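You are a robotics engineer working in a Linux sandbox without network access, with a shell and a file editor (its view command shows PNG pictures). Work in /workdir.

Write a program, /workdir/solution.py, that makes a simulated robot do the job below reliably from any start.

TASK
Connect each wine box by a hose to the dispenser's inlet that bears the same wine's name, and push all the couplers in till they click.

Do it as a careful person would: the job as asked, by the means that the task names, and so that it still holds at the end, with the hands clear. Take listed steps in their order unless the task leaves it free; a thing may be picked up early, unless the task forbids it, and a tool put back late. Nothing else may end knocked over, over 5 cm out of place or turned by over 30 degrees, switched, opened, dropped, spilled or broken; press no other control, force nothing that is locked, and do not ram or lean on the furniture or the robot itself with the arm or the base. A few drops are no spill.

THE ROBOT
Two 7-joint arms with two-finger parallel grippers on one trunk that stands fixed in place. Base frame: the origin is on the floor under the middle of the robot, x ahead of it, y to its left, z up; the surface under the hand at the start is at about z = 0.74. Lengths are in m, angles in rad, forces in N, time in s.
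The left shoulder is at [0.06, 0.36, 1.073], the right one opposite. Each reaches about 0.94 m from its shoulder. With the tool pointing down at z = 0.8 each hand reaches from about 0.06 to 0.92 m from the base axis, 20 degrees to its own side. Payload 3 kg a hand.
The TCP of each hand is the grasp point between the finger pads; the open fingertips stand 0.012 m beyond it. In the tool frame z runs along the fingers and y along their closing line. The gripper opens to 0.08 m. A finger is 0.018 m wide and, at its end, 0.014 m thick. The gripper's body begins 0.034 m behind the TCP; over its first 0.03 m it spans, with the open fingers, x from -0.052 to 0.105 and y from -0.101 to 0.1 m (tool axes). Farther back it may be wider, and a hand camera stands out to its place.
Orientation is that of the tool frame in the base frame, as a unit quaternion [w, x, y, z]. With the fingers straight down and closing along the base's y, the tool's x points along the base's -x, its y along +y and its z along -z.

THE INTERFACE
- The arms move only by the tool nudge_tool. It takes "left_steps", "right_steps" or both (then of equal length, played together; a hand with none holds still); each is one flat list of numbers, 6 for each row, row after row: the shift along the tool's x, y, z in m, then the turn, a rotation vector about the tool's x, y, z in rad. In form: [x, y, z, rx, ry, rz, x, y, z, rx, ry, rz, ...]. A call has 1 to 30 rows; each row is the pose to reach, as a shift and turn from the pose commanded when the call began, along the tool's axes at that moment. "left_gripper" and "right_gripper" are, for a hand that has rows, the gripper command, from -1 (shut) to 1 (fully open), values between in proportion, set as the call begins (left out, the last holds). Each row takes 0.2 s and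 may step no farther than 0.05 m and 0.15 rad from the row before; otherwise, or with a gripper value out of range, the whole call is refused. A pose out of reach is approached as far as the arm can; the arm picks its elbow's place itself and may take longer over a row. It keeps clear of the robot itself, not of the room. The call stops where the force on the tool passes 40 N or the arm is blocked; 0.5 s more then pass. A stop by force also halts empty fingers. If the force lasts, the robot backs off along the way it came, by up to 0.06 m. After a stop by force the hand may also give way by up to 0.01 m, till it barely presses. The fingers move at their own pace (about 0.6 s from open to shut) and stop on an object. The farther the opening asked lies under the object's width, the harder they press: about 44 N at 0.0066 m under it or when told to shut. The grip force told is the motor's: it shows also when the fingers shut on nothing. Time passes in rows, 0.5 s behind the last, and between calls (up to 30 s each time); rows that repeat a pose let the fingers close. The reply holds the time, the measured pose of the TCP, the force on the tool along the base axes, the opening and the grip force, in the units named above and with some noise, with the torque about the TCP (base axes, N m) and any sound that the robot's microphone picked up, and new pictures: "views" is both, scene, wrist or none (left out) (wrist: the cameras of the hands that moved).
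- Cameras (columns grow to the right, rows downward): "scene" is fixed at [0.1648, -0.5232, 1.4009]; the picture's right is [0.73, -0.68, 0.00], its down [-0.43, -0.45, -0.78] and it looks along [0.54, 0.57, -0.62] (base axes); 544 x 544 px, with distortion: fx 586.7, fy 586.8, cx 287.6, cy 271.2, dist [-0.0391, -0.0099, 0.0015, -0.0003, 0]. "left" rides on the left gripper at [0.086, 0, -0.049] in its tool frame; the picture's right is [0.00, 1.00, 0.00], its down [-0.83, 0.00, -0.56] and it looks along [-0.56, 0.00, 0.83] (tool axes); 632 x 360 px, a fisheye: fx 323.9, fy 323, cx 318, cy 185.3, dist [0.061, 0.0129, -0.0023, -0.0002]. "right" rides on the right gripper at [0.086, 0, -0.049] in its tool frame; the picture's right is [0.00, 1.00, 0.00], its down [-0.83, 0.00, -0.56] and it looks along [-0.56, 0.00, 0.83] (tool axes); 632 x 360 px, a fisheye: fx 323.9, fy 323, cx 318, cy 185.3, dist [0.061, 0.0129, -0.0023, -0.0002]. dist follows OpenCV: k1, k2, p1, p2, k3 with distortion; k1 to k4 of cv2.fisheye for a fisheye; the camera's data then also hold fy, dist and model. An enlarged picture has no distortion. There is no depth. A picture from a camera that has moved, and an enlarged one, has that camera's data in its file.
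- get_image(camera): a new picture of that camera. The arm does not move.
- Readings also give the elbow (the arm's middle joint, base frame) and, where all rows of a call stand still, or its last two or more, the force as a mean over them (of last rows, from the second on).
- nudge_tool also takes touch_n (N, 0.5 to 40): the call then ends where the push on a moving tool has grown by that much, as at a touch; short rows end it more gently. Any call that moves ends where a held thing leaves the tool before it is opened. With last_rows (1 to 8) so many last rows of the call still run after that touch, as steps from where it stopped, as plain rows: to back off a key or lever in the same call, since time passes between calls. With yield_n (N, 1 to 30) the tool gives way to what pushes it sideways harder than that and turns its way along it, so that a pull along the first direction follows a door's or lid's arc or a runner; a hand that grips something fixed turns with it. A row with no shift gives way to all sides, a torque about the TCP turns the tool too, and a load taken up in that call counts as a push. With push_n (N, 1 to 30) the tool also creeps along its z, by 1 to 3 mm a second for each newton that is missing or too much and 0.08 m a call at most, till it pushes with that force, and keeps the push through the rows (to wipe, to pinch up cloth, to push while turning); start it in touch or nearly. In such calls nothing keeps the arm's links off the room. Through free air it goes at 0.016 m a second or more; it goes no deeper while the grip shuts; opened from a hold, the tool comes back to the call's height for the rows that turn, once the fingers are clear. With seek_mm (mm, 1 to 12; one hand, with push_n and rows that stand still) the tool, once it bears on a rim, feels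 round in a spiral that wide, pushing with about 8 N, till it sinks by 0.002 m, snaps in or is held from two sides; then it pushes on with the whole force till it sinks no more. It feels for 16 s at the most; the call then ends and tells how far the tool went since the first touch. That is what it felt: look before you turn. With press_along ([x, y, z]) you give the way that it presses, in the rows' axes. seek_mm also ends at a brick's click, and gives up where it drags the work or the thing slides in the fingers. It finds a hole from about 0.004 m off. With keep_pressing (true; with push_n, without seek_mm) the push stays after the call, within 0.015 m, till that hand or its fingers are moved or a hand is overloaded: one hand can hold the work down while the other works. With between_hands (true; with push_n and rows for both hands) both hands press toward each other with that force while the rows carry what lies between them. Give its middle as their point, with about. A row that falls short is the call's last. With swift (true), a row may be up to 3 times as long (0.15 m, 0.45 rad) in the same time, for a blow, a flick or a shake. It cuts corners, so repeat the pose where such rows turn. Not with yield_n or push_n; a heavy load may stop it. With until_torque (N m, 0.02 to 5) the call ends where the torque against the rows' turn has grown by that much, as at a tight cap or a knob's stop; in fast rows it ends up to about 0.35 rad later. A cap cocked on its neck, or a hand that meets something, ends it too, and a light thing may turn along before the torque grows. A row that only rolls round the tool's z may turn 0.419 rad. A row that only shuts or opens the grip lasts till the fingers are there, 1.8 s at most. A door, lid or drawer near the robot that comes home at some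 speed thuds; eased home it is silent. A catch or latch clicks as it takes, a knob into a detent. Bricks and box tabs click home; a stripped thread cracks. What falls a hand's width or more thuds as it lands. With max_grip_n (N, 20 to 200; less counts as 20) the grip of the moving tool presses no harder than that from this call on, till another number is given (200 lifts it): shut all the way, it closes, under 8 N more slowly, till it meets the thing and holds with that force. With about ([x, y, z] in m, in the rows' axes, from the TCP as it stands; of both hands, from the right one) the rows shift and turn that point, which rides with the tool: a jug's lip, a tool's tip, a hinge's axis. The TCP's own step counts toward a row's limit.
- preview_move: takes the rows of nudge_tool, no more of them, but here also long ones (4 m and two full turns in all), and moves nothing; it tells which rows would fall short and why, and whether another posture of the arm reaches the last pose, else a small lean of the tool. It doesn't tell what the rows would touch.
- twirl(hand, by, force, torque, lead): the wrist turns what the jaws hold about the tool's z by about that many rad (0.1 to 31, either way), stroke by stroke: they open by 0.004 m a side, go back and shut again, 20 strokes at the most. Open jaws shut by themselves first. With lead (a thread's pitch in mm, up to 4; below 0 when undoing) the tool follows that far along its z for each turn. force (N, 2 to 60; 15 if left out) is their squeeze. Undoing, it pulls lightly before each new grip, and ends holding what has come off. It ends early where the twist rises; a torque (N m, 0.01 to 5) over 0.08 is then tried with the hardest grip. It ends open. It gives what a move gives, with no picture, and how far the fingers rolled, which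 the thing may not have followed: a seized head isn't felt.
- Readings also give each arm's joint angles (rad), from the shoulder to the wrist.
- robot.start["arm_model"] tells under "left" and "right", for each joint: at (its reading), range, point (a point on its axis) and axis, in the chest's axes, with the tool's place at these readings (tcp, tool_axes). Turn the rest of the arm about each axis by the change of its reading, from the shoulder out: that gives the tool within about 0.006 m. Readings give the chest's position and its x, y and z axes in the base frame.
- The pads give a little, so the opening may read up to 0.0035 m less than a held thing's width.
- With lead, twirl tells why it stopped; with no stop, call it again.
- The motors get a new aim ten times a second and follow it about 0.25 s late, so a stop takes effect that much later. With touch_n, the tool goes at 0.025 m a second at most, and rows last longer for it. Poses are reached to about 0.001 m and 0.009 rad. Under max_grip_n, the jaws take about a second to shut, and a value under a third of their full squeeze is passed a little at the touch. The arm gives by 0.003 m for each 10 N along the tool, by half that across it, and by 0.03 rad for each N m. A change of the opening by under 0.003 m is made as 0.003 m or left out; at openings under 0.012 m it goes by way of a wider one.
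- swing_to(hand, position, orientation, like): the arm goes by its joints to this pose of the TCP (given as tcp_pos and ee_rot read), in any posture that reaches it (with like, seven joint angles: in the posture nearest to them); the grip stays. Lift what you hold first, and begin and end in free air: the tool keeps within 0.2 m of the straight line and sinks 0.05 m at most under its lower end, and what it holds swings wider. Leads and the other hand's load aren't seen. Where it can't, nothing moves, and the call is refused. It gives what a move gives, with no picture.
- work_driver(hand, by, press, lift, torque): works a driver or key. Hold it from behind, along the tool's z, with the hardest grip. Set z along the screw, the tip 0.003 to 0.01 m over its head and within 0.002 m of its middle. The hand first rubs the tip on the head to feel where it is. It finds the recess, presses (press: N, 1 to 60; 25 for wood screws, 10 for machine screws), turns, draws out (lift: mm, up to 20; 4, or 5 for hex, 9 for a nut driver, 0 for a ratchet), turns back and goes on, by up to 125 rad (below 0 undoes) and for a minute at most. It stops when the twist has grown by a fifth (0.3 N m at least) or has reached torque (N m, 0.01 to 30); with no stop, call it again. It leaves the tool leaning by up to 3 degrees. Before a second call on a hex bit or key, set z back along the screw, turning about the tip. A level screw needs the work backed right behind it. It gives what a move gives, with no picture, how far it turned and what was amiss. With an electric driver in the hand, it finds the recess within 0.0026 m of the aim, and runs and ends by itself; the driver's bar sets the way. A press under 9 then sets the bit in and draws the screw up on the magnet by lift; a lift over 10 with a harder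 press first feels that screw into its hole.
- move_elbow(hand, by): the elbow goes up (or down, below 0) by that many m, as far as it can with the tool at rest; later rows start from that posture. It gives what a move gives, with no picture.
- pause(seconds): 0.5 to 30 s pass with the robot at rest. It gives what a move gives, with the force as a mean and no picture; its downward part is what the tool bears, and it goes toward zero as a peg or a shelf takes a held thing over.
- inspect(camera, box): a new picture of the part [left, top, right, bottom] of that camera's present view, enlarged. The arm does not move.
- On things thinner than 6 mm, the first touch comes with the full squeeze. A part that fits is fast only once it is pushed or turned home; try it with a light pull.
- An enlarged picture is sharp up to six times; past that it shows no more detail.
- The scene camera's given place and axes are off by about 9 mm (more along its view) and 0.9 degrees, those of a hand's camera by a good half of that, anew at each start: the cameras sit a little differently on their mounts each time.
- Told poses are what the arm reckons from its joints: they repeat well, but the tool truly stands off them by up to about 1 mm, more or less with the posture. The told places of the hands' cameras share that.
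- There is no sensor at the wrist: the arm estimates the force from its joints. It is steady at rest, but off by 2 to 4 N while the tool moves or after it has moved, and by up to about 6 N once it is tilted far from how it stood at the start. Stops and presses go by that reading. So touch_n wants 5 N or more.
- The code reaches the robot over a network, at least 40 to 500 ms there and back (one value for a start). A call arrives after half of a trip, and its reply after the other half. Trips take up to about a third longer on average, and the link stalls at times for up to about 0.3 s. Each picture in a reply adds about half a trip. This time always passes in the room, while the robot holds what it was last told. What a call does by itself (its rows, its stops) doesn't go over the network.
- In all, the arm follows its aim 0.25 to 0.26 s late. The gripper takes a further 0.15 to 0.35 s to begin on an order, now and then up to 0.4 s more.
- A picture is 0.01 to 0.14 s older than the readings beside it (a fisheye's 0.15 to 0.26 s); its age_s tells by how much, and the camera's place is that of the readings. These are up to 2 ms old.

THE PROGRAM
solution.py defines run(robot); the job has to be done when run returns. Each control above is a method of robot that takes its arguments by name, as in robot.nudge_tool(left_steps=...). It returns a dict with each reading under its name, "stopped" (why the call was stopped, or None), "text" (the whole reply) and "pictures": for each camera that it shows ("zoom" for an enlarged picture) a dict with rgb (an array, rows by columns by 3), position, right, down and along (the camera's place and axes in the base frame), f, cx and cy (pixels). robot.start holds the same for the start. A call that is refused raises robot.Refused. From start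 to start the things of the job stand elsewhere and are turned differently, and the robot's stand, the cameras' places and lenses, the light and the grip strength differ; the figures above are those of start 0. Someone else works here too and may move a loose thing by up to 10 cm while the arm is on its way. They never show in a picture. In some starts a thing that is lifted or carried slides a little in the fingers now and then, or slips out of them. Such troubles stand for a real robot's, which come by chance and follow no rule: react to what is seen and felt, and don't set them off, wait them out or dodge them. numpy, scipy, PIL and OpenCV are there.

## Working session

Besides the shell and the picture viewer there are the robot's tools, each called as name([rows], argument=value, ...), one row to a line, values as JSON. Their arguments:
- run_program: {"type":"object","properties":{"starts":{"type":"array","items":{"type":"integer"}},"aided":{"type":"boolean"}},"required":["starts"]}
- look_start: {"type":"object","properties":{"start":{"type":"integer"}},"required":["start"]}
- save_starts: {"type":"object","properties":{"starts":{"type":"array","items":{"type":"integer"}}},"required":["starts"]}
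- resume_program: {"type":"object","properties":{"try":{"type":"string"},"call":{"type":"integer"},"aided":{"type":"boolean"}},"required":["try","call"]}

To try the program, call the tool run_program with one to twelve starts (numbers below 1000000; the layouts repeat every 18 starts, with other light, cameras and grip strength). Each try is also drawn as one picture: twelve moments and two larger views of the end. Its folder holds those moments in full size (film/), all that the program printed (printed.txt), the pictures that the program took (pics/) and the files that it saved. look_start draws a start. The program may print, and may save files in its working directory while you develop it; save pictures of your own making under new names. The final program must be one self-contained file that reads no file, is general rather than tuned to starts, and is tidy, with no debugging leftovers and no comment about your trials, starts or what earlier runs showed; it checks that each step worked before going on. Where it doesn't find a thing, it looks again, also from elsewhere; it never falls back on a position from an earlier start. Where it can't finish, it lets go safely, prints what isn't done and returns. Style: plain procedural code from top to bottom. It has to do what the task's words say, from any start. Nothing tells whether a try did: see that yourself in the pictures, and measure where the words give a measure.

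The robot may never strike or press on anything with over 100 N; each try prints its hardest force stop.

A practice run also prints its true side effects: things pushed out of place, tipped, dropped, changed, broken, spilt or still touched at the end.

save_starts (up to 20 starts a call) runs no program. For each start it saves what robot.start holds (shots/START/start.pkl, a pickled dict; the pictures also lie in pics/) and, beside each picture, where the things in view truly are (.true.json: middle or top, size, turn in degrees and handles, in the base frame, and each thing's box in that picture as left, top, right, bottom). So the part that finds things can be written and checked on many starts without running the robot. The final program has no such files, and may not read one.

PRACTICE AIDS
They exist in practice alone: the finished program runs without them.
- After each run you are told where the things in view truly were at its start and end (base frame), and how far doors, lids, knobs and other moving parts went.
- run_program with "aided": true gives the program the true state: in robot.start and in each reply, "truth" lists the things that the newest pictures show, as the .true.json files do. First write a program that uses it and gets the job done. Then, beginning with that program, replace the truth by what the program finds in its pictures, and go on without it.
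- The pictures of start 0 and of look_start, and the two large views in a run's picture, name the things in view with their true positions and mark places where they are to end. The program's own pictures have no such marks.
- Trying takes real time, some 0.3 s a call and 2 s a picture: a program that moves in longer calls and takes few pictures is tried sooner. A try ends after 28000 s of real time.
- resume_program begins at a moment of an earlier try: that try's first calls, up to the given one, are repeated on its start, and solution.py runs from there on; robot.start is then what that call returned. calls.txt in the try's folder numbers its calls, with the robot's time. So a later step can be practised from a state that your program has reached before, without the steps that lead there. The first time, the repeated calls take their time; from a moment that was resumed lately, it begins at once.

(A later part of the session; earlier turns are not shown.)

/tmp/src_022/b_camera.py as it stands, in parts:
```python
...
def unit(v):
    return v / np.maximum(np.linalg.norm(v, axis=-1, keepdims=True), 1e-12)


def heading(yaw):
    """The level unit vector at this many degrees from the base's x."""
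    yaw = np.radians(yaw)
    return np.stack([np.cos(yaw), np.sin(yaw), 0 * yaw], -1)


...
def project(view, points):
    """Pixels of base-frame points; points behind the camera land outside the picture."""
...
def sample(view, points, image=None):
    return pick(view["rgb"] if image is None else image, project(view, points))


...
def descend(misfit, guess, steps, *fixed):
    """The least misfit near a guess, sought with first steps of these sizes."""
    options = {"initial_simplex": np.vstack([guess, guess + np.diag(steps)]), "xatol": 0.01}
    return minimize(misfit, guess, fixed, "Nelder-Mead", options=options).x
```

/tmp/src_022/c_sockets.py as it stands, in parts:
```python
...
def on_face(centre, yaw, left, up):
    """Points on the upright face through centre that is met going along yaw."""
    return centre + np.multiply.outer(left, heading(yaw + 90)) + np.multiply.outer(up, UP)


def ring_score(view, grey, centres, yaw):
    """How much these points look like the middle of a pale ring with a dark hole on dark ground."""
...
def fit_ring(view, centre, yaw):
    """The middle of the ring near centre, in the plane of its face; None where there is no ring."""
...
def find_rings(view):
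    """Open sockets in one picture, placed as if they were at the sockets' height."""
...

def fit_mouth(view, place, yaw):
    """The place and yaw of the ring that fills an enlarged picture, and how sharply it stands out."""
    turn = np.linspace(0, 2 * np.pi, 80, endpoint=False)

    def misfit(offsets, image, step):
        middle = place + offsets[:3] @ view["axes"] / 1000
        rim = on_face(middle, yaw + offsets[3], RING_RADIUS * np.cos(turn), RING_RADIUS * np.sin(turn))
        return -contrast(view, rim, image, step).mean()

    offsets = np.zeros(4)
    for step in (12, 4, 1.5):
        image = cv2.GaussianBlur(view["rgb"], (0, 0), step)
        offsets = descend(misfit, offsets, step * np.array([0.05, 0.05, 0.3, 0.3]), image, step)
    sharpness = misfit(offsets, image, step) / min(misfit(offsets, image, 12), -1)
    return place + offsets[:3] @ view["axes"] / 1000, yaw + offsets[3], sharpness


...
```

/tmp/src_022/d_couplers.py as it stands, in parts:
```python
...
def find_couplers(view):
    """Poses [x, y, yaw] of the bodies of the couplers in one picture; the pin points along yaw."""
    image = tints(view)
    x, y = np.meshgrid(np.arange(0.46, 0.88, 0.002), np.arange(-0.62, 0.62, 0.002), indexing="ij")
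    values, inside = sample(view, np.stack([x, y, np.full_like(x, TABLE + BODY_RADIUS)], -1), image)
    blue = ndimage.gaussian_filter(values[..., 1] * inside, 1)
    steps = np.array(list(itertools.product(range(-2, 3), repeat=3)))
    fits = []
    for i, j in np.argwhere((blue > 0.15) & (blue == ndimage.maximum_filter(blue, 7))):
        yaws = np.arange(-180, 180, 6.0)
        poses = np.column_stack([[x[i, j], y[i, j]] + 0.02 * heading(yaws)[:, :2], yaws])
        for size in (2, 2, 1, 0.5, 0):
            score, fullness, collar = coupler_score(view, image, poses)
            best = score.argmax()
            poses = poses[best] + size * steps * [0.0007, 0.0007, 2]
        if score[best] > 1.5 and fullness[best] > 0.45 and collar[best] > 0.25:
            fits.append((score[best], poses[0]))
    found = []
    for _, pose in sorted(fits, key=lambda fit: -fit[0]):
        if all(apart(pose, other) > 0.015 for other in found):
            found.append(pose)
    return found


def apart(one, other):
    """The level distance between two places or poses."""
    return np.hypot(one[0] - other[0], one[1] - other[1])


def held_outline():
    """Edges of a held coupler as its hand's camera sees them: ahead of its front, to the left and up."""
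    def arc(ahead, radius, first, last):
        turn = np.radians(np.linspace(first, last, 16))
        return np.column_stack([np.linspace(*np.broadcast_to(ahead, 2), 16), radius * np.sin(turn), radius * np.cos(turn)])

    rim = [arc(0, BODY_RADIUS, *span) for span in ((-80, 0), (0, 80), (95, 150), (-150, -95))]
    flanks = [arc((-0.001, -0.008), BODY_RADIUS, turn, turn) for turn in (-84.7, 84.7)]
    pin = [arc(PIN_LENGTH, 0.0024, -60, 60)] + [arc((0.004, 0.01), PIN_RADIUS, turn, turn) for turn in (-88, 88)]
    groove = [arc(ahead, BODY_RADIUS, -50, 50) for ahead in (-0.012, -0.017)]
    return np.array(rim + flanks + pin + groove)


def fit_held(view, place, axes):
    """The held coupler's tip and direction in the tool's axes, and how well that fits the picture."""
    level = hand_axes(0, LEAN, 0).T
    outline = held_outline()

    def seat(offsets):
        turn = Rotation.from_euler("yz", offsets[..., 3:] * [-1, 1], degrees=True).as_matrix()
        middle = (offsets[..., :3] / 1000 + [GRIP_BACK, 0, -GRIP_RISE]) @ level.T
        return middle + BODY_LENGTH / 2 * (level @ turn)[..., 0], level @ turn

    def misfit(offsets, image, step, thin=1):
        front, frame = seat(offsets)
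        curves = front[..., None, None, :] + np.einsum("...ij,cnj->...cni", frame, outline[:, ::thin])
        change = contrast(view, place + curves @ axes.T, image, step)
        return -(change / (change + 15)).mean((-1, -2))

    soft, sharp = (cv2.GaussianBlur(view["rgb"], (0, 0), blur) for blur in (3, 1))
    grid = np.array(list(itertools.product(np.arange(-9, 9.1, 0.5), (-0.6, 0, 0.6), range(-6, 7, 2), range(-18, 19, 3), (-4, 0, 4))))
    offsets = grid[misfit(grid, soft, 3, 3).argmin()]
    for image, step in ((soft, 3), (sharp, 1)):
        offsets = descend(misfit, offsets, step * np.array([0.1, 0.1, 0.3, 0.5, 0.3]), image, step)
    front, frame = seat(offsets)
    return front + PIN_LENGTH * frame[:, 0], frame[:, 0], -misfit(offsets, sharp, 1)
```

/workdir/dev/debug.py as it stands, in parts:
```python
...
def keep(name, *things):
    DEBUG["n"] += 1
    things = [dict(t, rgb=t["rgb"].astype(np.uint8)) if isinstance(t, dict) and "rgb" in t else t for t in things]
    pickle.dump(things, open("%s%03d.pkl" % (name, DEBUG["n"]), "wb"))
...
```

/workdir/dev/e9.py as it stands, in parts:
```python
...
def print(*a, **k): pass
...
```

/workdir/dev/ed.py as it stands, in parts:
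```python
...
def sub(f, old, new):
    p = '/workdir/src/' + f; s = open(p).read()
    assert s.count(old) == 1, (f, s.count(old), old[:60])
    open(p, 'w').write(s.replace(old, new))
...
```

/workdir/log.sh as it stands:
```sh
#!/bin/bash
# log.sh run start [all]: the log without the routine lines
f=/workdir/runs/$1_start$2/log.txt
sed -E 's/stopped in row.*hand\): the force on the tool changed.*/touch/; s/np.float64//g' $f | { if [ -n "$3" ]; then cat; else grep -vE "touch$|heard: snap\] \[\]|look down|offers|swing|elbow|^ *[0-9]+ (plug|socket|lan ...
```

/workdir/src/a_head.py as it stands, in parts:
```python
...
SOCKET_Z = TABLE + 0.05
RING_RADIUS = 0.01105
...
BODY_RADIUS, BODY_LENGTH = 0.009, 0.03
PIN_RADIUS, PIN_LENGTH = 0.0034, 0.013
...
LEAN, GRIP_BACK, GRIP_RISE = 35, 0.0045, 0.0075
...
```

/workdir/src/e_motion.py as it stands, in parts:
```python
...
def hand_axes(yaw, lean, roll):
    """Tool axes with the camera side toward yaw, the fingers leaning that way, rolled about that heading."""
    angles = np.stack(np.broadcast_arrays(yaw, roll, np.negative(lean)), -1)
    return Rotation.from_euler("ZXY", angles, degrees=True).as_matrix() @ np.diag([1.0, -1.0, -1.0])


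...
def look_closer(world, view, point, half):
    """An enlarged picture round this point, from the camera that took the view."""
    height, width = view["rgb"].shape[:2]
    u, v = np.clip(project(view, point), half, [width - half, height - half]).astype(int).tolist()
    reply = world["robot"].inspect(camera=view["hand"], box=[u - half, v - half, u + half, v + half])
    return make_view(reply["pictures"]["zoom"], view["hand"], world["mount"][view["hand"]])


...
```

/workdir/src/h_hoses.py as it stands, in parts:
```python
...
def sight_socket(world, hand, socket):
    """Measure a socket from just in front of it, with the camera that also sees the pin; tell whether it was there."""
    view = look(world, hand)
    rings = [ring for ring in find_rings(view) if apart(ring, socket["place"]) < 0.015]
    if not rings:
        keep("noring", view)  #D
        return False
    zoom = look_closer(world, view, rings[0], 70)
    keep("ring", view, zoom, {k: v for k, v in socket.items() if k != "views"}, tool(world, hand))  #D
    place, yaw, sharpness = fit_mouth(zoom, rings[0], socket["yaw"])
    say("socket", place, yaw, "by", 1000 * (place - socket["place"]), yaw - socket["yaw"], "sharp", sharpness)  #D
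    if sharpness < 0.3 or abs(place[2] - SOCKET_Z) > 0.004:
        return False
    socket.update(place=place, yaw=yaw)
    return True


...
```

View /workdir/runs/023_start14/film.png

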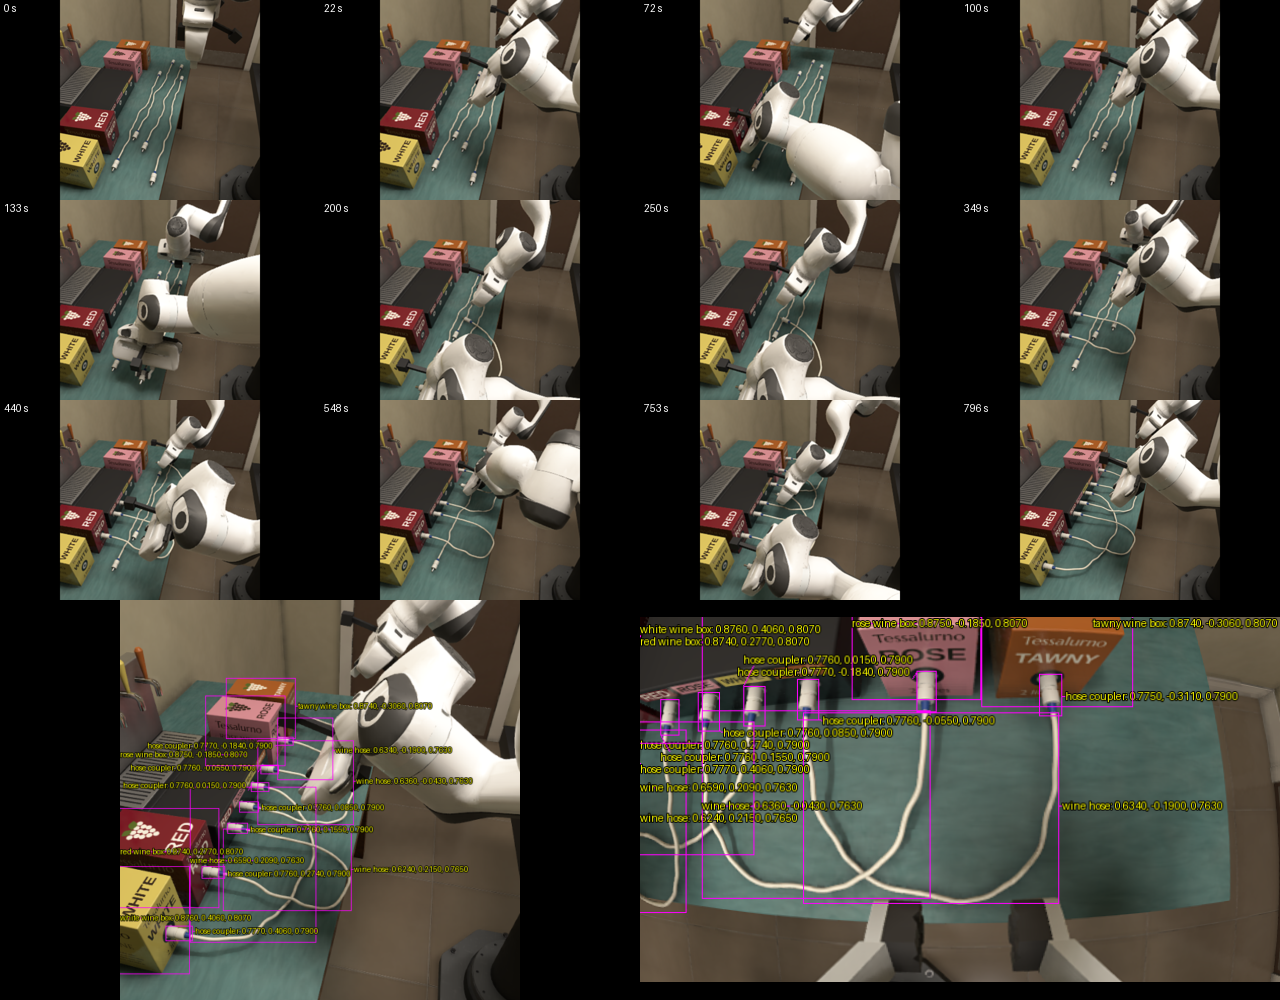

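```bash
cd /workdir && cat dev/t7.py | head -40; ls runs/023_start14/grip*
```

```text
exec(open('/workdir/dev/data.py').read())
import sys
ims=[]
for f in sys.argv[1:]:
    view,zoom,s,(p,R)=pickle.load(open(f,'rb'))
    for v in (view,zoom): v['rgb']=v['rgb'].astype(np.float32)
    rings=find_rings(view); ring=min(rings,key=lambda r:apart(r,s['place'])) if rings else s['place']
    fit=fit_ring(zoom,ring,s['yaw'])
    print(f[-25:],len(rings),fit and (fit[0],round(fit[1]*1000,2)))
    im=np.clip(zoom['rgb']*1.3,0,255).astype(np.uint8)
    if fit:
        t=np.linspace(0,2*np.pi,24)
        for q in project(zoom,on_face(fit[0],s['yaw'],fit[1]*np.cos(t),fit[1]*np.sin(t))): cv2.circle(im,tuple((q*16).round().astype(int)),16,(255,0,0),-1,shift=4)
    u,v=project(zoom,ring).astype(int); im=np.pad(im,((200,200),(200,200),(0,0)))
    ims.append(np.vstack([cv2.resize(view['rgb'].astype(np.uint8),(400,228),interpolation=cv2.INTER_AREA),im[v+60:v+340,u:u+400]]))
cv2.imwrite('v/m.png',np.hstack(ims)[...,::-1])
runs/023_start14/grip001.pkl
runs/023_start14/grip002.pkl
runs/023_start14/grip003.pkl
runs/023_start14/grip005.pkl
runs/023_start14/grip006.pkl
runs/023_start14/grip007.pkl
runs/023_start14/grip009.pkl
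runs/023_start14/grip010.pkl
runs/023_start14/grip011.pkl
runs/023_start14/grip013.pkl
runs/023_start14/grip015.pkl
runs/023_start14/grip016.pkl
runs/023_start14/grip017.pkl
runs/023_start14/grip018.pkl
runs/023_start14/grip020.pkl
runs/023_start14/grip022.pkl
runs/023_start14/grip023.pkl
runs/023_start14/grip024.pkl
runs/023_start14/grip026.pkl
runs/023_start14/grip028.pkl
runs/023_start14/grip030.pkl
runs/023_start14/grip031.pkl
runs/023_start14/grip033.pkl
runs/023_start14/grip035.pkl
runs/023_start14/grip036.pkl
runs/023_start14/grip037.pkl
runs/023_start14/grip039.pkl
```

```bash
cd /workdir && ./log.sh 023 3 all | grep -vE "heard: snap\] \[\]|look down|swing|elbow|landed|^ *[0-9]+ (plug|socket|slid|ease)" | cut -c1-140 | head -100
```

```text
  112 === pair [0.266 0.154]
  112 offers [(-1.6 l [57 37]) (-1.2 r [60 -30]) (-0.700 l [69 41]) (-0.700 l [60 29]) (-0.300 r [71 -18]) (-0.000 r [67 -26]) (2.7 r [65 -2
  119 grasp left [0.574 0.360 0.756 87.0 35.0 0.000] gap 0.027 cost 0.270
  134 grip left tip [31.4 0.287 -7.2] way [0.256 -0.118] match 0.632 free 17.1 gap 16.5
  141 drawn to [0.580 0.369] moved [] length [] False [2.2 1.2 1.2]
  143 drawn to [0.595 0.394] moved [[0.634 -0.179 -79.0]] length [0.575] 0.555 [0.600 0.100 1.3]
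  148 grasp right [0.633 -0.175 0.756 -79.0 35.0 0.000] gap 0.023 cost 0.555
  162 grip right tip [31.5 0.046 -7.6] way [0.160 -0.068] match 0.520 free 17.3 gap 16.2
  190 grip right tip [31.7 -0.569 -7.4] way [-0.230 0.144] match 0.499 free 17.4 gap 16.2
  198    ! right [[0.762 0.153 0.797 0.478 34.8 11.9]] touch
  201 push {'push_n': 28, 'yield_n': 3} short -13.0 [0.597 34.6 12.0] [-29.8 -2.8 1.4] heard: snap
  222 grip left tip [31.3 0.111 -6.4] way [0.333 0.161] match 0.571 free 17.0 gap 16.5
  230    ! left [[0.760 0.264 0.797 3.5 35.0 0.095]] touch
  233 push {'push_n': 28, 'yield_n': 3} short -14.0 [3.2 32.7 0.152] [-25.1 3.8 -0.700] heard: snap
  246 === pair [0.085 -0.175]
  246 offers [(-2.2 r [54 -11]) (-0.300 r [71 -18]) (-0.300 r [67 -26]) (4.3 l [69 41]) (4.8 l [63 47]) (7.9 l [54 -11]) (8.2 l [67 34]) (11
  253 grasp right [0.549 -0.105 0.756 -48.0 35.0 0.000] gap 0.060 cost 3.2
  267 grip right tip [29.4 -0.259 -7.9] way [-0.091 0.197] match 0.545 free 15.2 gap 16.2
  288 drawn to [0.620 -0.431] moved [] length [] False [-3.1 -0.200 -0.700]
  291 drawn to [0.620 -0.456] moved [[0.571 0.112 87.0]] length [0.570] 3.6 [-3.0 1.7 -0.200]
  294 drawn to [0.620 -0.481] moved [[0.583 0.087 86.0]] length [0.569] 4.0 [-2.7 2.1 -1.7]
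  296 drawn to [0.620 -0.506] moved [[0.599 0.063 82.0]] length [0.569] 4.2 [-3.2 2.1 -2.0]
  302 grasp left [0.607 0.059 0.756 135.0 35.0 0.000] gap 0.080 cost 5.4
  316 grip left tip [32.7 -0.575 -6.5] way [-1.1 -10.7] match 0.358 free 18.5 gap 16.5
  316 lay down left [0.620 0.124 75.0]
  323    ! left [[0.610 0.075 0.826 107.5 34.9 0.196]] touch
  329 grasp left [0.622 0.052 0.756 77.0 35.0 0.000] gap 0.027 cost 0.270
  343 grip left tip [31.8 0.156 -7.9] way [0.489 -0.371] match 0.621 free 17.6 gap 16.5
  368 grip left tip [31.9 -0.238 -6.0] way [-0.011 3.0] match 0.564 free 17.5 gap 16.2
  376    ! left [[0.761 0.085 0.798 0.252 31.7 0.048]] touch
  379 push {'push_n': 28, 'yield_n': 3} short -13.2 [0.375 31.1 0.491] [-29.4 3.2 -0.500] heard: snap
  392 grip right tip [29.8 -0.478 -7.3] way [-0.020 1.4] match 0.566 free 15.5 gap 16.2
  392 lay down right [0.670 -0.175 -0.144]
  404    ! right [[0.666 -0.175 0.762 -0.144 34.9 -0.075]] touch
  410 again right [0.666 -0.175 -0.144] [[0.665 -0.188 -8.0] [0.665 -0.265 -90.0]]
  412 grasp right [0.661 -0.187 0.756 -43.0 35.0 0.000] gap 0.045 cost 4.3
  428 grip right tip [37.9 -0.878 5.1] way [-1.4 7.7] match 0.587 free 24.8 gap 16.5
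  437 grip right tip [37.8 -1.4 4.9] way [-1.7 7.8] match 0.574 free 24.6 gap 16.5
  437 lay down right [0.670 -0.175 1.5]
  454 again right [0.666 -0.175 1.5] [[0.676 -0.182 -6.0] [0.666 -0.268 -86.0]]
  456 grasp right [0.672 -0.181 0.756 -2.0 35.0 0.000] gap 0.034 cost 1.4
  470 grip right tip [32.9 -0.679 3.1] way [-0.187 6.6] match 0.585 free 19.4 gap 16.8
  478 grip right tip [33.0 -0.394 3.4] way [-0.056 6.6] match 0.599 free 19.5 gap 16.8
  478 lay down right [0.670 -0.174 0.194]
  500 === pair [0.084 -0.175]
  504 again right [0.666 -0.174 0.194] [[0.669 -0.183 -8.0] [0.664 -0.271 -87.0]]
  506 grasp right [0.665 -0.190 0.756 43.0 35.0 0.000] gap 0.080 cost 10.1
  522 grip right tip [28.9 -1.9 4.8] way [-2.0 17.8] match 0.325 free 16.9 gap 16.5
  522 lay down right [0.620 -0.223 0.000]
  539 grasp right [0.628 -0.239 0.756 -23.0 35.0 0.000] gap 0.027 cost 0.270
  553 grip right tip [31.5 -0.294 -7.7] way [0.174 0.178] match 0.578 free 17.2 gap 16.5
  563 grip right tip [31.9 -0.529 -7.1] way [-0.062 1.5] match 0.603 free 17.5 gap 16.5
  563 lay down right [0.670 -0.175 0.069]
  575    ! right [[0.665 -0.174 0.763 0.184 35.2 -0.179]] touch
  580 again right [0.665 -0.175 0.069] [[0.666 -0.187 -8.0] [0.665 -0.278 -93.0]]
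  583 grasp right [0.662 -0.186 0.756 -38.0 35.0 0.000] gap 0.045 cost 10.6
  597 grip right tip [36.6 -0.466 3.1] way [-0.835 6.9] match 0.590 free 23.2 gap 16.5
  606 grip right tip [36.7 -1.1 3.3] way [-0.831 6.8] match 0.578 free 23.3 gap 16.5
  606 lay down right [0.670 -0.175 0.917]
  618    ! right [[0.665 -0.176 0.761 1.1 35.2 0.125]] touch
  622 again right [0.665 -0.176 0.917] [[0.672 -0.189 -9.0] [0.664 -0.286 -90.0]]
  625 grasp right [0.668 -0.188 0.761 -14.0 35.0 0.000] gap 0.034 cost 14.4
  639 grip right tip [33.4 -0.846 -2.7] way [-0.497 5.6] match 0.592 free 19.2 gap 16.5
  646 grip right tip [33.3 -0.639 -2.3] way [-0.338 5.7] match 0.583 free 19.2 gap 16.5
  646 lay down right [0.670 -0.174 0.443]
  658    ! right [[0.666 -0.175 0.761 0.621 35.2 -0.317]] touch
  664 === pair [0.084 -0.175]
  668 again right [0.666 -0.174 0.443] [[0.669 -0.184 -8.0] [0.665 -0.290 -90.0]]
  671 grasp right [0.666 -0.188 0.761 28.0 35.0 0.000] gap 0.045 cost 16.8
  685 grip right tip [40.4 -0.389 -3.1] way [0.741 5.7] match 0.622 free 26.2 gap 16.2
  693 grip right tip [40.6 0.003 -2.7] way [0.398 5.7] match 0.573 free 26.4 gap 16.2
  693 lay down right [0.670 -0.174 -1.1]
  704    ! right [[0.666 -0.174 0.763 -1.1 34.9 -0.019]] touch
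  709 again right [0.666 -0.174 -1.1] [[0.674 -0.185 -9.0] [0.665 -0.290 -92.0]]
  712 grasp right [0.671 -0.185 0.761 12.0 35.0 0.000] gap 0.045 cost 18.9
  726 grip right tip [33.6 0.307 -2.8] way [1.1 6.1] match 0.591 free 19.5 gap 16.5
  734 grip right tip [33.8 0.238 -2.3] way [1.1 6.3] match 0.566 free 19.7 gap 16.5
  734 lay down right [0.670 -0.175 -1.1]
  745    ! right [[0.665 -0.174 0.761 -1.1 35.0 -0.018]] touch
  750 again right [0.665 -0.174 -1.1] [[0.668 -0.184 -7.0] [0.666 -0.290 -93.0]]
  753 grasp right [0.665 -0.179 0.756 -53.0 35.0 0.000] gap 0.045 cost 21.4
  764    ! right [[0.665 -0.178 0.760 -53.1 35.2 0.422]] touch
  768 grip right tip [42.1 -0.728 -0.731] way [-0.905 5.7] match 0.612 free 28.1 gap 16.5
  776 grip right tip [41.9 -1.6 -0.693] way [-1.2 5.8] match 0.578 free 27.9 gap 16.5
  776 lay down right [0.670 -0.175 0.589]
  788    ! right [[0.665 -0.174 0.761 0.323 35.3 0.258]] touch
  794 === pair [0.084 -0.175]
  798 again right [0.666 -0.174 0.589] [[0.676 -0.186 -9.0] [0.666 -0.290 -93.0]]
  801 grasp right [0.672 -0.191 0.756 42.0 35.0 0.000] gap 0.060 cost 21.1
  814 bad gap 0.031
  819 grasp right [0.669 -0.193 0.756 -38.0 35.0 0.000] gap 0.034 cost 14.8
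  835 grip right tip [35.6 -0.790 2.4] way [-1.1 6.5] match 0.572 free 22.0 gap 16.5
  843 grip right tip [35.5 -1.2 2.3] way [-1.1 6.6] match 0.580 free 21.9 gap 16.5
  843 lay down right [0.670 -0.174 0.834]
  855    ! right [[0.666 -0.175 0.760 0.547 35.1 -0.173]] touch
  860 again right [0.666 -0.175 0.834] [[0.672 -0.184 -8.0] [0.668 -0.290 -93.0]]
  862 grasp right [0.669 -0.183 0.761 -2.0 35.0 0.000] gap 0.034 cost 28.4
  877 grip right tip [32.8 -0.048 -3.5] way [0.307 5.9] match 0.582 free 18.6 gap 16.5
  884 grip right tip [32.7 -0.134 -3.5] way [0.320 5.8] match 0.591 free 18.5 gap 16.5
  884 lay down right [0.670 -0.175 -0.058]
```

```bash
cd /workdir && cat > dev/g1.py <<'E'
exec(open('/workdir/dev/data.py').read())
import sys
ims=[]
def outline_px(view,P,R,tip,way):
    front=tip-PIN_LENGTH*way; up=unit(np.cross(way,hand_axes(0,LEAN,0)[1])); left=np.cross(up,way)
    if up@hand_axes(0,LEAN,0)[2]<0: up,left=-up,-left
    o=held_outline().reshape(-1,3)
    return project(view,P+(front+o@np.array([way,left,up]))@R.T)
for f in sys.argv[1:]:
    view,(P,R),tip,way=pickle.load(open(f,'rb'))
    im=np.ascontiguousarray(view['rgb']).copy(); view['rgb']=view['rgb'].astype(np.float32)
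    if 'new' in globals() or __import__('os').environ.get('NEW'): tip,way,m=fit_held(view,P,R); print(f[-22:],1000*hand_axes(0,LEAN,0)@tip,np.degrees(hand_axes(0,LEAN,0)@way)[1:],round(m,2))
    for q in outline_px(view,P,R,tip,way)[::2]: cv2.circle(im,tuple((q*16).round().astype(int)),24,(255,0,0),-1,shift=4)
    h,w=im.shape[:2]; im=im[:, w//4:3*w//4]
    ims.append(cv2.resize(im,(200,400),interpolation=cv2.INTER_AREA))
while len(ims)%6: ims.append(0*ims[0])
cv2.imwrite('v/m.png',np.vstack([np.hstack(ims[i:i+6]) for i in range(0,len(ims),6)])[...,::-1])
E
cd /workdir; R=runs/023_start14; python3 dev/g1.py $R/grip002.pkl $R/grip003.pkl $R/grip007.pkl $R/grip016.pkl $R/grip023.pkl $R/grip010.pkl; ls runs/023_start3/noring* | head -3; python3 - <<'E'
import pickle,cv2,glob,numpy as np
fs=sorted(glob.glob('/workdir/runs/023_start3/noring*'))[:2]
ims=[pickle.load(open(f,'rb'))[0]['rgb'] for f in fs]
a=cv2.imread('/workdir/v/m.png'); b=np.hstack(ims)[...,::-1]; b=cv2.resize(b,(a.shape[1],int(b.shape[0]*a.shape[1]/b.shape[1])))
cv2.imwrite('/workdir/v/m.png',np.vstack([a,b]))
E
```

```text
runs/023_start3/noring013.pkl
runs/023_start3/noring016.pkl
runs/023_start3/noring019.pkl
```

View /workdir/v/m.png

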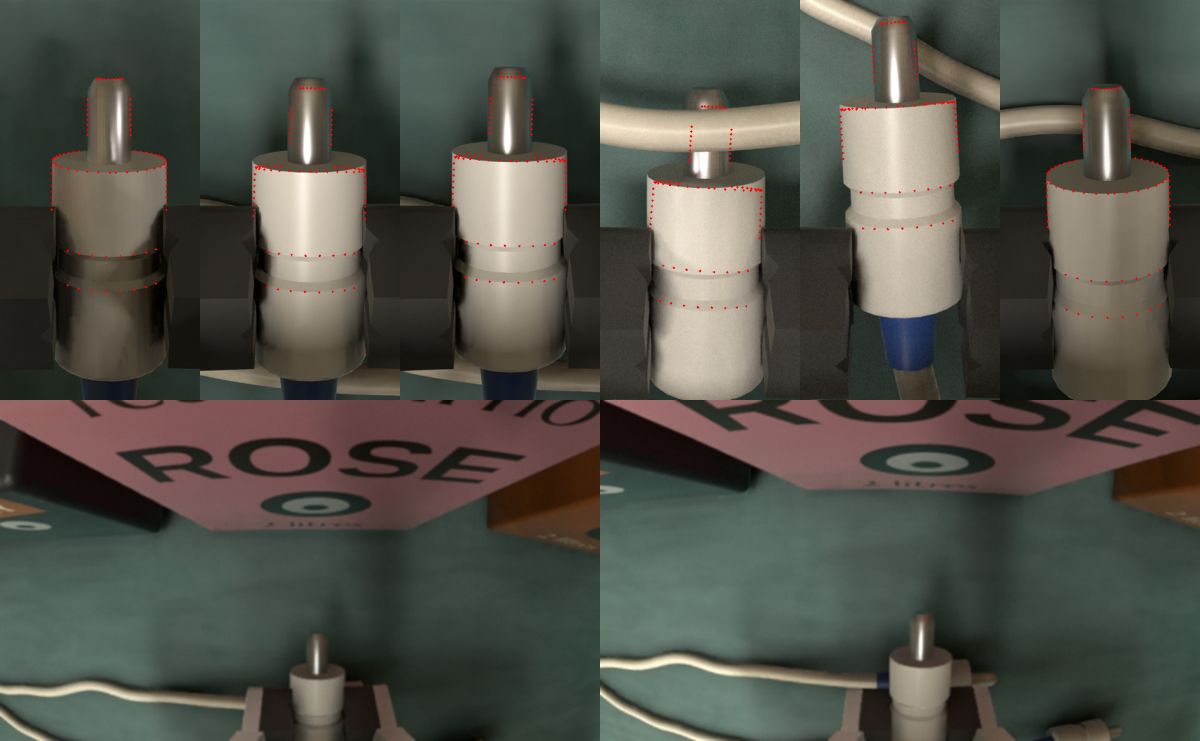

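```bash
cd /workdir && cat > /tmp/e.py <<'E'
exec(open('/workdir/dev/ed.py').read())
sub('d_couplers.py','for ahead in (-0.012, -0.017)]','for ahead in (-0.012, -0.017, -BODY_LENGTH)]')
sub('d_couplers.py','''    grid = np.array(list(itertools.product(np.arange(-9, 9.1, 0.5), (-0.6, 0, 0.6), range(-6, 7, 2), range(-18, 19, 3), (-4, 0, 4))))
    offsets = grid[misfit(grid, soft, 3, 3).argmin()]
    for image, step in ((soft, 3), (sharp, 1)):
        offsets = descend(misfit, offsets, step * np.array([0.1, 0.1, 0.3, 0.5, 0.3]), image, step)
''','''    fits = []
    for pitch in range(-15, 16, 3):
        grid = np.array(list(itertools.product(np.arange(-9, 13, 0.4), (-0.8, -0.4, 0, 0.4, 0.8), np.arange(-6, 9.1, 1.5), [pitch], (-3, 0, 3))))
        fits.append(descend(misfit, grid[misfit(grid, soft, 3, 3).argmin()], [0.3, 0.3, 1, 1.5, 1], soft, 3))
    best = sorted(fits, key=lambda fit: misfit(fit, sharp, 1))[:3]
    offsets = min([descend(misfit, fit, [0.1, 0.1, 0.3, 0.5, 0.3], sharp, 1) for fit in best], key=lambda fit: misfit(fit, sharp, 1))
''')
sub('c_sockets.py','''def fit_mouth(view, place, yaw):''','''def ring_near(view, place, yaw):
    """The likeliest middle of a pale ring that is expected at this place."""
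    ahead, left = (np.ravel(grid) for grid in np.meshgrid(*2 * [np.arange(-0.012, 0.0121, 0.0004)]))
    centres = on_face(place, yaw, left, 0 * left) + np.outer(ahead, heading(yaw))
    turn = np.linspace(0, 2 * np.pi, 24, endpoint=False)
    circle = RING_RADIUS * on_face(np.zeros(3), yaw, np.cos(turn), np.sin(turn))
    inner, outer = (sample(view, centres[:, None] + share * circle, view["rgb"].mean(-1))[0] for share in (0.85, 1.15))
    return centres[np.tanh(8 * (inner - outer) / (inner + outer + 10)).mean(1).argmax()]


def fit_mouth(view, place, yaw):''')
sub('h_hoses.py','''    rings = [ring for ring in find_rings(view) if apart(ring, socket["place"]) < 0.015]
    if not rings:
        keep("noring", view)  #D
        return False
    zoom = look_closer(world, view, rings[0], 70)
''','''    ring = ring_near(view, socket["place"], socket["yaw"])
    zoom = look_closer(world, view, ring, 70)
''')
sub('h_hoses.py','fit_mouth(zoom, rings[0], socket["yaw"])','fit_mouth(zoom, ring, socket["yaw"])')
E
python3 /tmp/e.py && cat > dev/g2.py <<'E'
exec(open('/workdir/dev/data.py').read())
import sys,time
from multiprocessing import Pool
L=hand_axes(0,LEAN,0)
def one(f):
    view,(P,R),tip,way=pickle.load(open(f,'rb')); view['rgb']=view['rgb'].astype(np.float32)
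    t=time.process_time(); t2,w2,m=fit_held(view,P,R); t=time.process_time()-t
    d=np.linalg.norm(t2-tip)*1000
    return "%s old %s %5.1f new %s %s m %.2f %.1fs"%(f[14:],(1000*L@tip).round(1),np.degrees(L@way)[2],(1000*L@t2).round(1),np.degrees(L@w2)[1:].round(1),m,t), d, m
cv2.setNumThreads(1)
with Pool(4) as p: res=p.map(one,[ '/workdir/'+a for a in sys.argv[1:]])
for s,d,m in res:
    if d>1.2 or m<0.45: print(s)
print(len(res),'match',np.percentile([r[2] for r in res],[0,10,50,90]).round(2),'diff',np.percentile([r[1] for r in res],[50,80]).round(2), res[0][0][-5:])
E
nproc; python3 dev/g2.py runs/022_start*/grip*.pkl runs/023_start14/grip*.pkl runs/023_start3/grip00*.pkl runs/023_start3/grip01*.pkl
cat > dev/g3.py <<'E'
exec(open('/workdir/dev/data.py').read())
import sys
rng=np.random.default_rng(0); D=[]
for f in glob.glob('/workdir/runs/02*/ring*.pkl'):
    view,zoom,s,(p,R)=pickle.load(open(f,'rb'))
    for v in (view,zoom): v['rgb']=v['rgb'].astype(np.float32)
    old=min(find_rings(view),key=lambda r:apart(r,s['place']))
    new=ring_near(view,s['place']+np.r_[rng.uniform(-.006,.006,2),0],s['yaw'])
    a,b=fit_mouth(zoom,old,s['yaw']),fit_mouth(zoom,new,s['yaw'])
    bad=fit_mouth(zoom,new+[0.012,0.004,0],s['yaw'])
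    D.append([1000*np.linalg.norm(old-new),1000*np.linalg.norm(a[0]-b[0]),abs(a[1]-b[1]),b[2],bad[2], 1000*abs(b[0][2]-SOCKET_Z)])
print(len(D)); print(np.percentile(D,[0,50,90,100],axis=0))
for f in sorted(glob.glob('/workdir/runs/023_start3/noring*'))[:4]:
    view,=pickle.load(open(f,'rb')); view['rgb']=view['rgb'].astype(np.float32)
    r=ring_near(view,np.array([0.789,-0.172,0.79]),0); print(r, ring_score(view,view['rgb'].mean(-1),r[None],0), fit_ring(view,r,0))
E
python3 dev/g3.py
```

```text
2
022_start14/grip007.pkl old [ 30.   -2.8 -14.5] -12.3 new [33.  -2.7 -7.9] [-1.4  0.7] m 0.62 2.8s
022_start14/grip018.pkl old [ 30.8  -1.3 -11.2] -10.1 new [33.2 -1.1 -5.7] [-0.2  0.7] m 0.62 2.8s
022_start14/grip019.pkl old [ 26.2   0.5 -17.6] -15.0 new [ 29.2  -0.8 -13.6] [ 0.3 -0.5] m 0.38 2.8s
022_start14/grip026.pkl old [ 27.6  -1.7 -15. ] -10.3 new [30.5 -1.1 -8. ] [-0.1  1.1] m 0.57 2.8s
022_start3/grip001.pkl old [ 33.4   0.3 -16.1] -13.5 new [ 34.9   0.6 -12.9] [ 1.  -7.2] m 0.53 2.9s
023_start14/grip003.pkl old [ 28.8  -1.8 -14.2]  -9.7 new [31.1 -1.4 -8.7] [-0.7  0.2] m 0.61 2.8s
023_start14/grip005.pkl old [ 28.3  -1.9 -14.9] -11.4 new [31.  -1.5 -8.6] [-0.5  0.2] m 0.61 2.8s
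023_start14/grip007.pkl old [ 30.7  -1.7 -12.9]  -9.4 new [32.7 -1.3 -8. ] [-0.6  0.2] m 0.62 2.8s
023_start14/grip009.pkl old [ 30.6  -1.6 -13.1]  -9.4 new [32.8 -1.2 -7.8] [-0.5  0.3] m 0.63 2.9s
023_start14/grip016.pkl old [ 27.2  -1.9 -20.5] -12.4 new [31.7 -0.5 -9.1] [0.1 0.4] m 0.54 3.0s
023_start14/grip023.pkl old [ 41.7   2.  -13.2]  -7.1 new [ 43.    1.9 -10.1] [3.1 1. ] m 0.64 2.9s
023_start14/grip024.pkl old [ 41.4   0.8 -12.8]  -7.1 new [42.7  0.9 -9.7] [1.8 1.5] m 0.64 2.8s
023_start14/grip026.pkl old [ 41.3   1.1 -12.7]  -6.7 new [42.5  1.1 -9.6] [1.5 1.7] m 0.66 2.8s
023_start14/grip028.pkl old [ 41.6   1.  -12.7]  -6.8 new [42.9  0.9 -9.2] [1.2 2. ] m 0.63 2.9s
023_start3/grip008.pkl old [32.7 -0.6 -6.5] -10.7 new [46.1 -1.7 -3. ] [-2.4  3.3] m 0.42 2.8s
67 match [0.38 0.5  0.59 0.63] diff [0.33 3.34]  3.2sTraceback (most recent call last):
  File "/workdir/dev/g3.py", line 7, in <module>
    old=min(find_rings(view),key=lambda r:apart(r,s['place']))
ValueError: min() iterable argument is empty
```

```bash
cd /workdir && sed -i "s/    old=min(find_rings(view),key=lambda r:apart(r,s\['place'\]))/    old=min(find_rings(view)+[s['place']+[0,0.012,0]],key=lambda r:apart(r,s['place']))/; s#/workdir/runs/02\*/ring#/workdir/runs/02[23]*/ring#" dev/g3.py && python3 dev/g3.py; NEW=1 python3 dev/g1.py runs/022_start14/grip019.pkl runs/022_start3/grip001.pkl runs/023_start3/grip008.pkl runs/023_start14/grip016.pkl runs/022_start14/grip007.pkl runs/023_start3/grip002.pkl
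```

```text
28
[[0.0152 0.0052 0.0001 0.5671 0.2026 0.0165]
 [0.3382 0.0404 0.0158 0.6057 0.2623 0.313 ]
 [0.8546 0.0808 0.0416 0.6398 0.3174 0.9608]
 [1.3835 0.1498 0.0496 0.6793 0.3674 1.187 ]]
[ 0.791  -0.1752  0.79  ] [0.4227] [ 0.791  -0.1751  0.7896]
[ 0.791  -0.1748  0.79  ] [0.4313] [ 0.791  -0.1751  0.7899]
[ 0.791  -0.1752  0.79  ] [0.3513] [ 0.791  -0.1751  0.7898]
[ 0.791  -0.1752  0.79  ] [0.4741] [ 0.791  -0.1751  0.7905]
22_start14/grip019.pkl [ 29.1506  -0.7994 -13.6209] [ 0.2895 -0.5352] 0.38
022_start3/grip001.pkl [ 34.9481   0.5623 -12.9024] [ 0.9556 -7.2324] 0.53
023_start3/grip008.pkl [46.0822 -1.6739 -3.0469] [-2.3557  3.2839] 0.42
23_start14/grip016.pkl [31.7198 -0.4925 -9.0727] [0.0539 0.4072] 0.54
22_start14/grip007.pkl [33.0328 -2.7444 -7.8714] [-1.391   0.6981] 0.62
023_start3/grip002.pkl [31.5074  0.0477 -7.6617] [ 0.1862 -0.0917] 0.48
```

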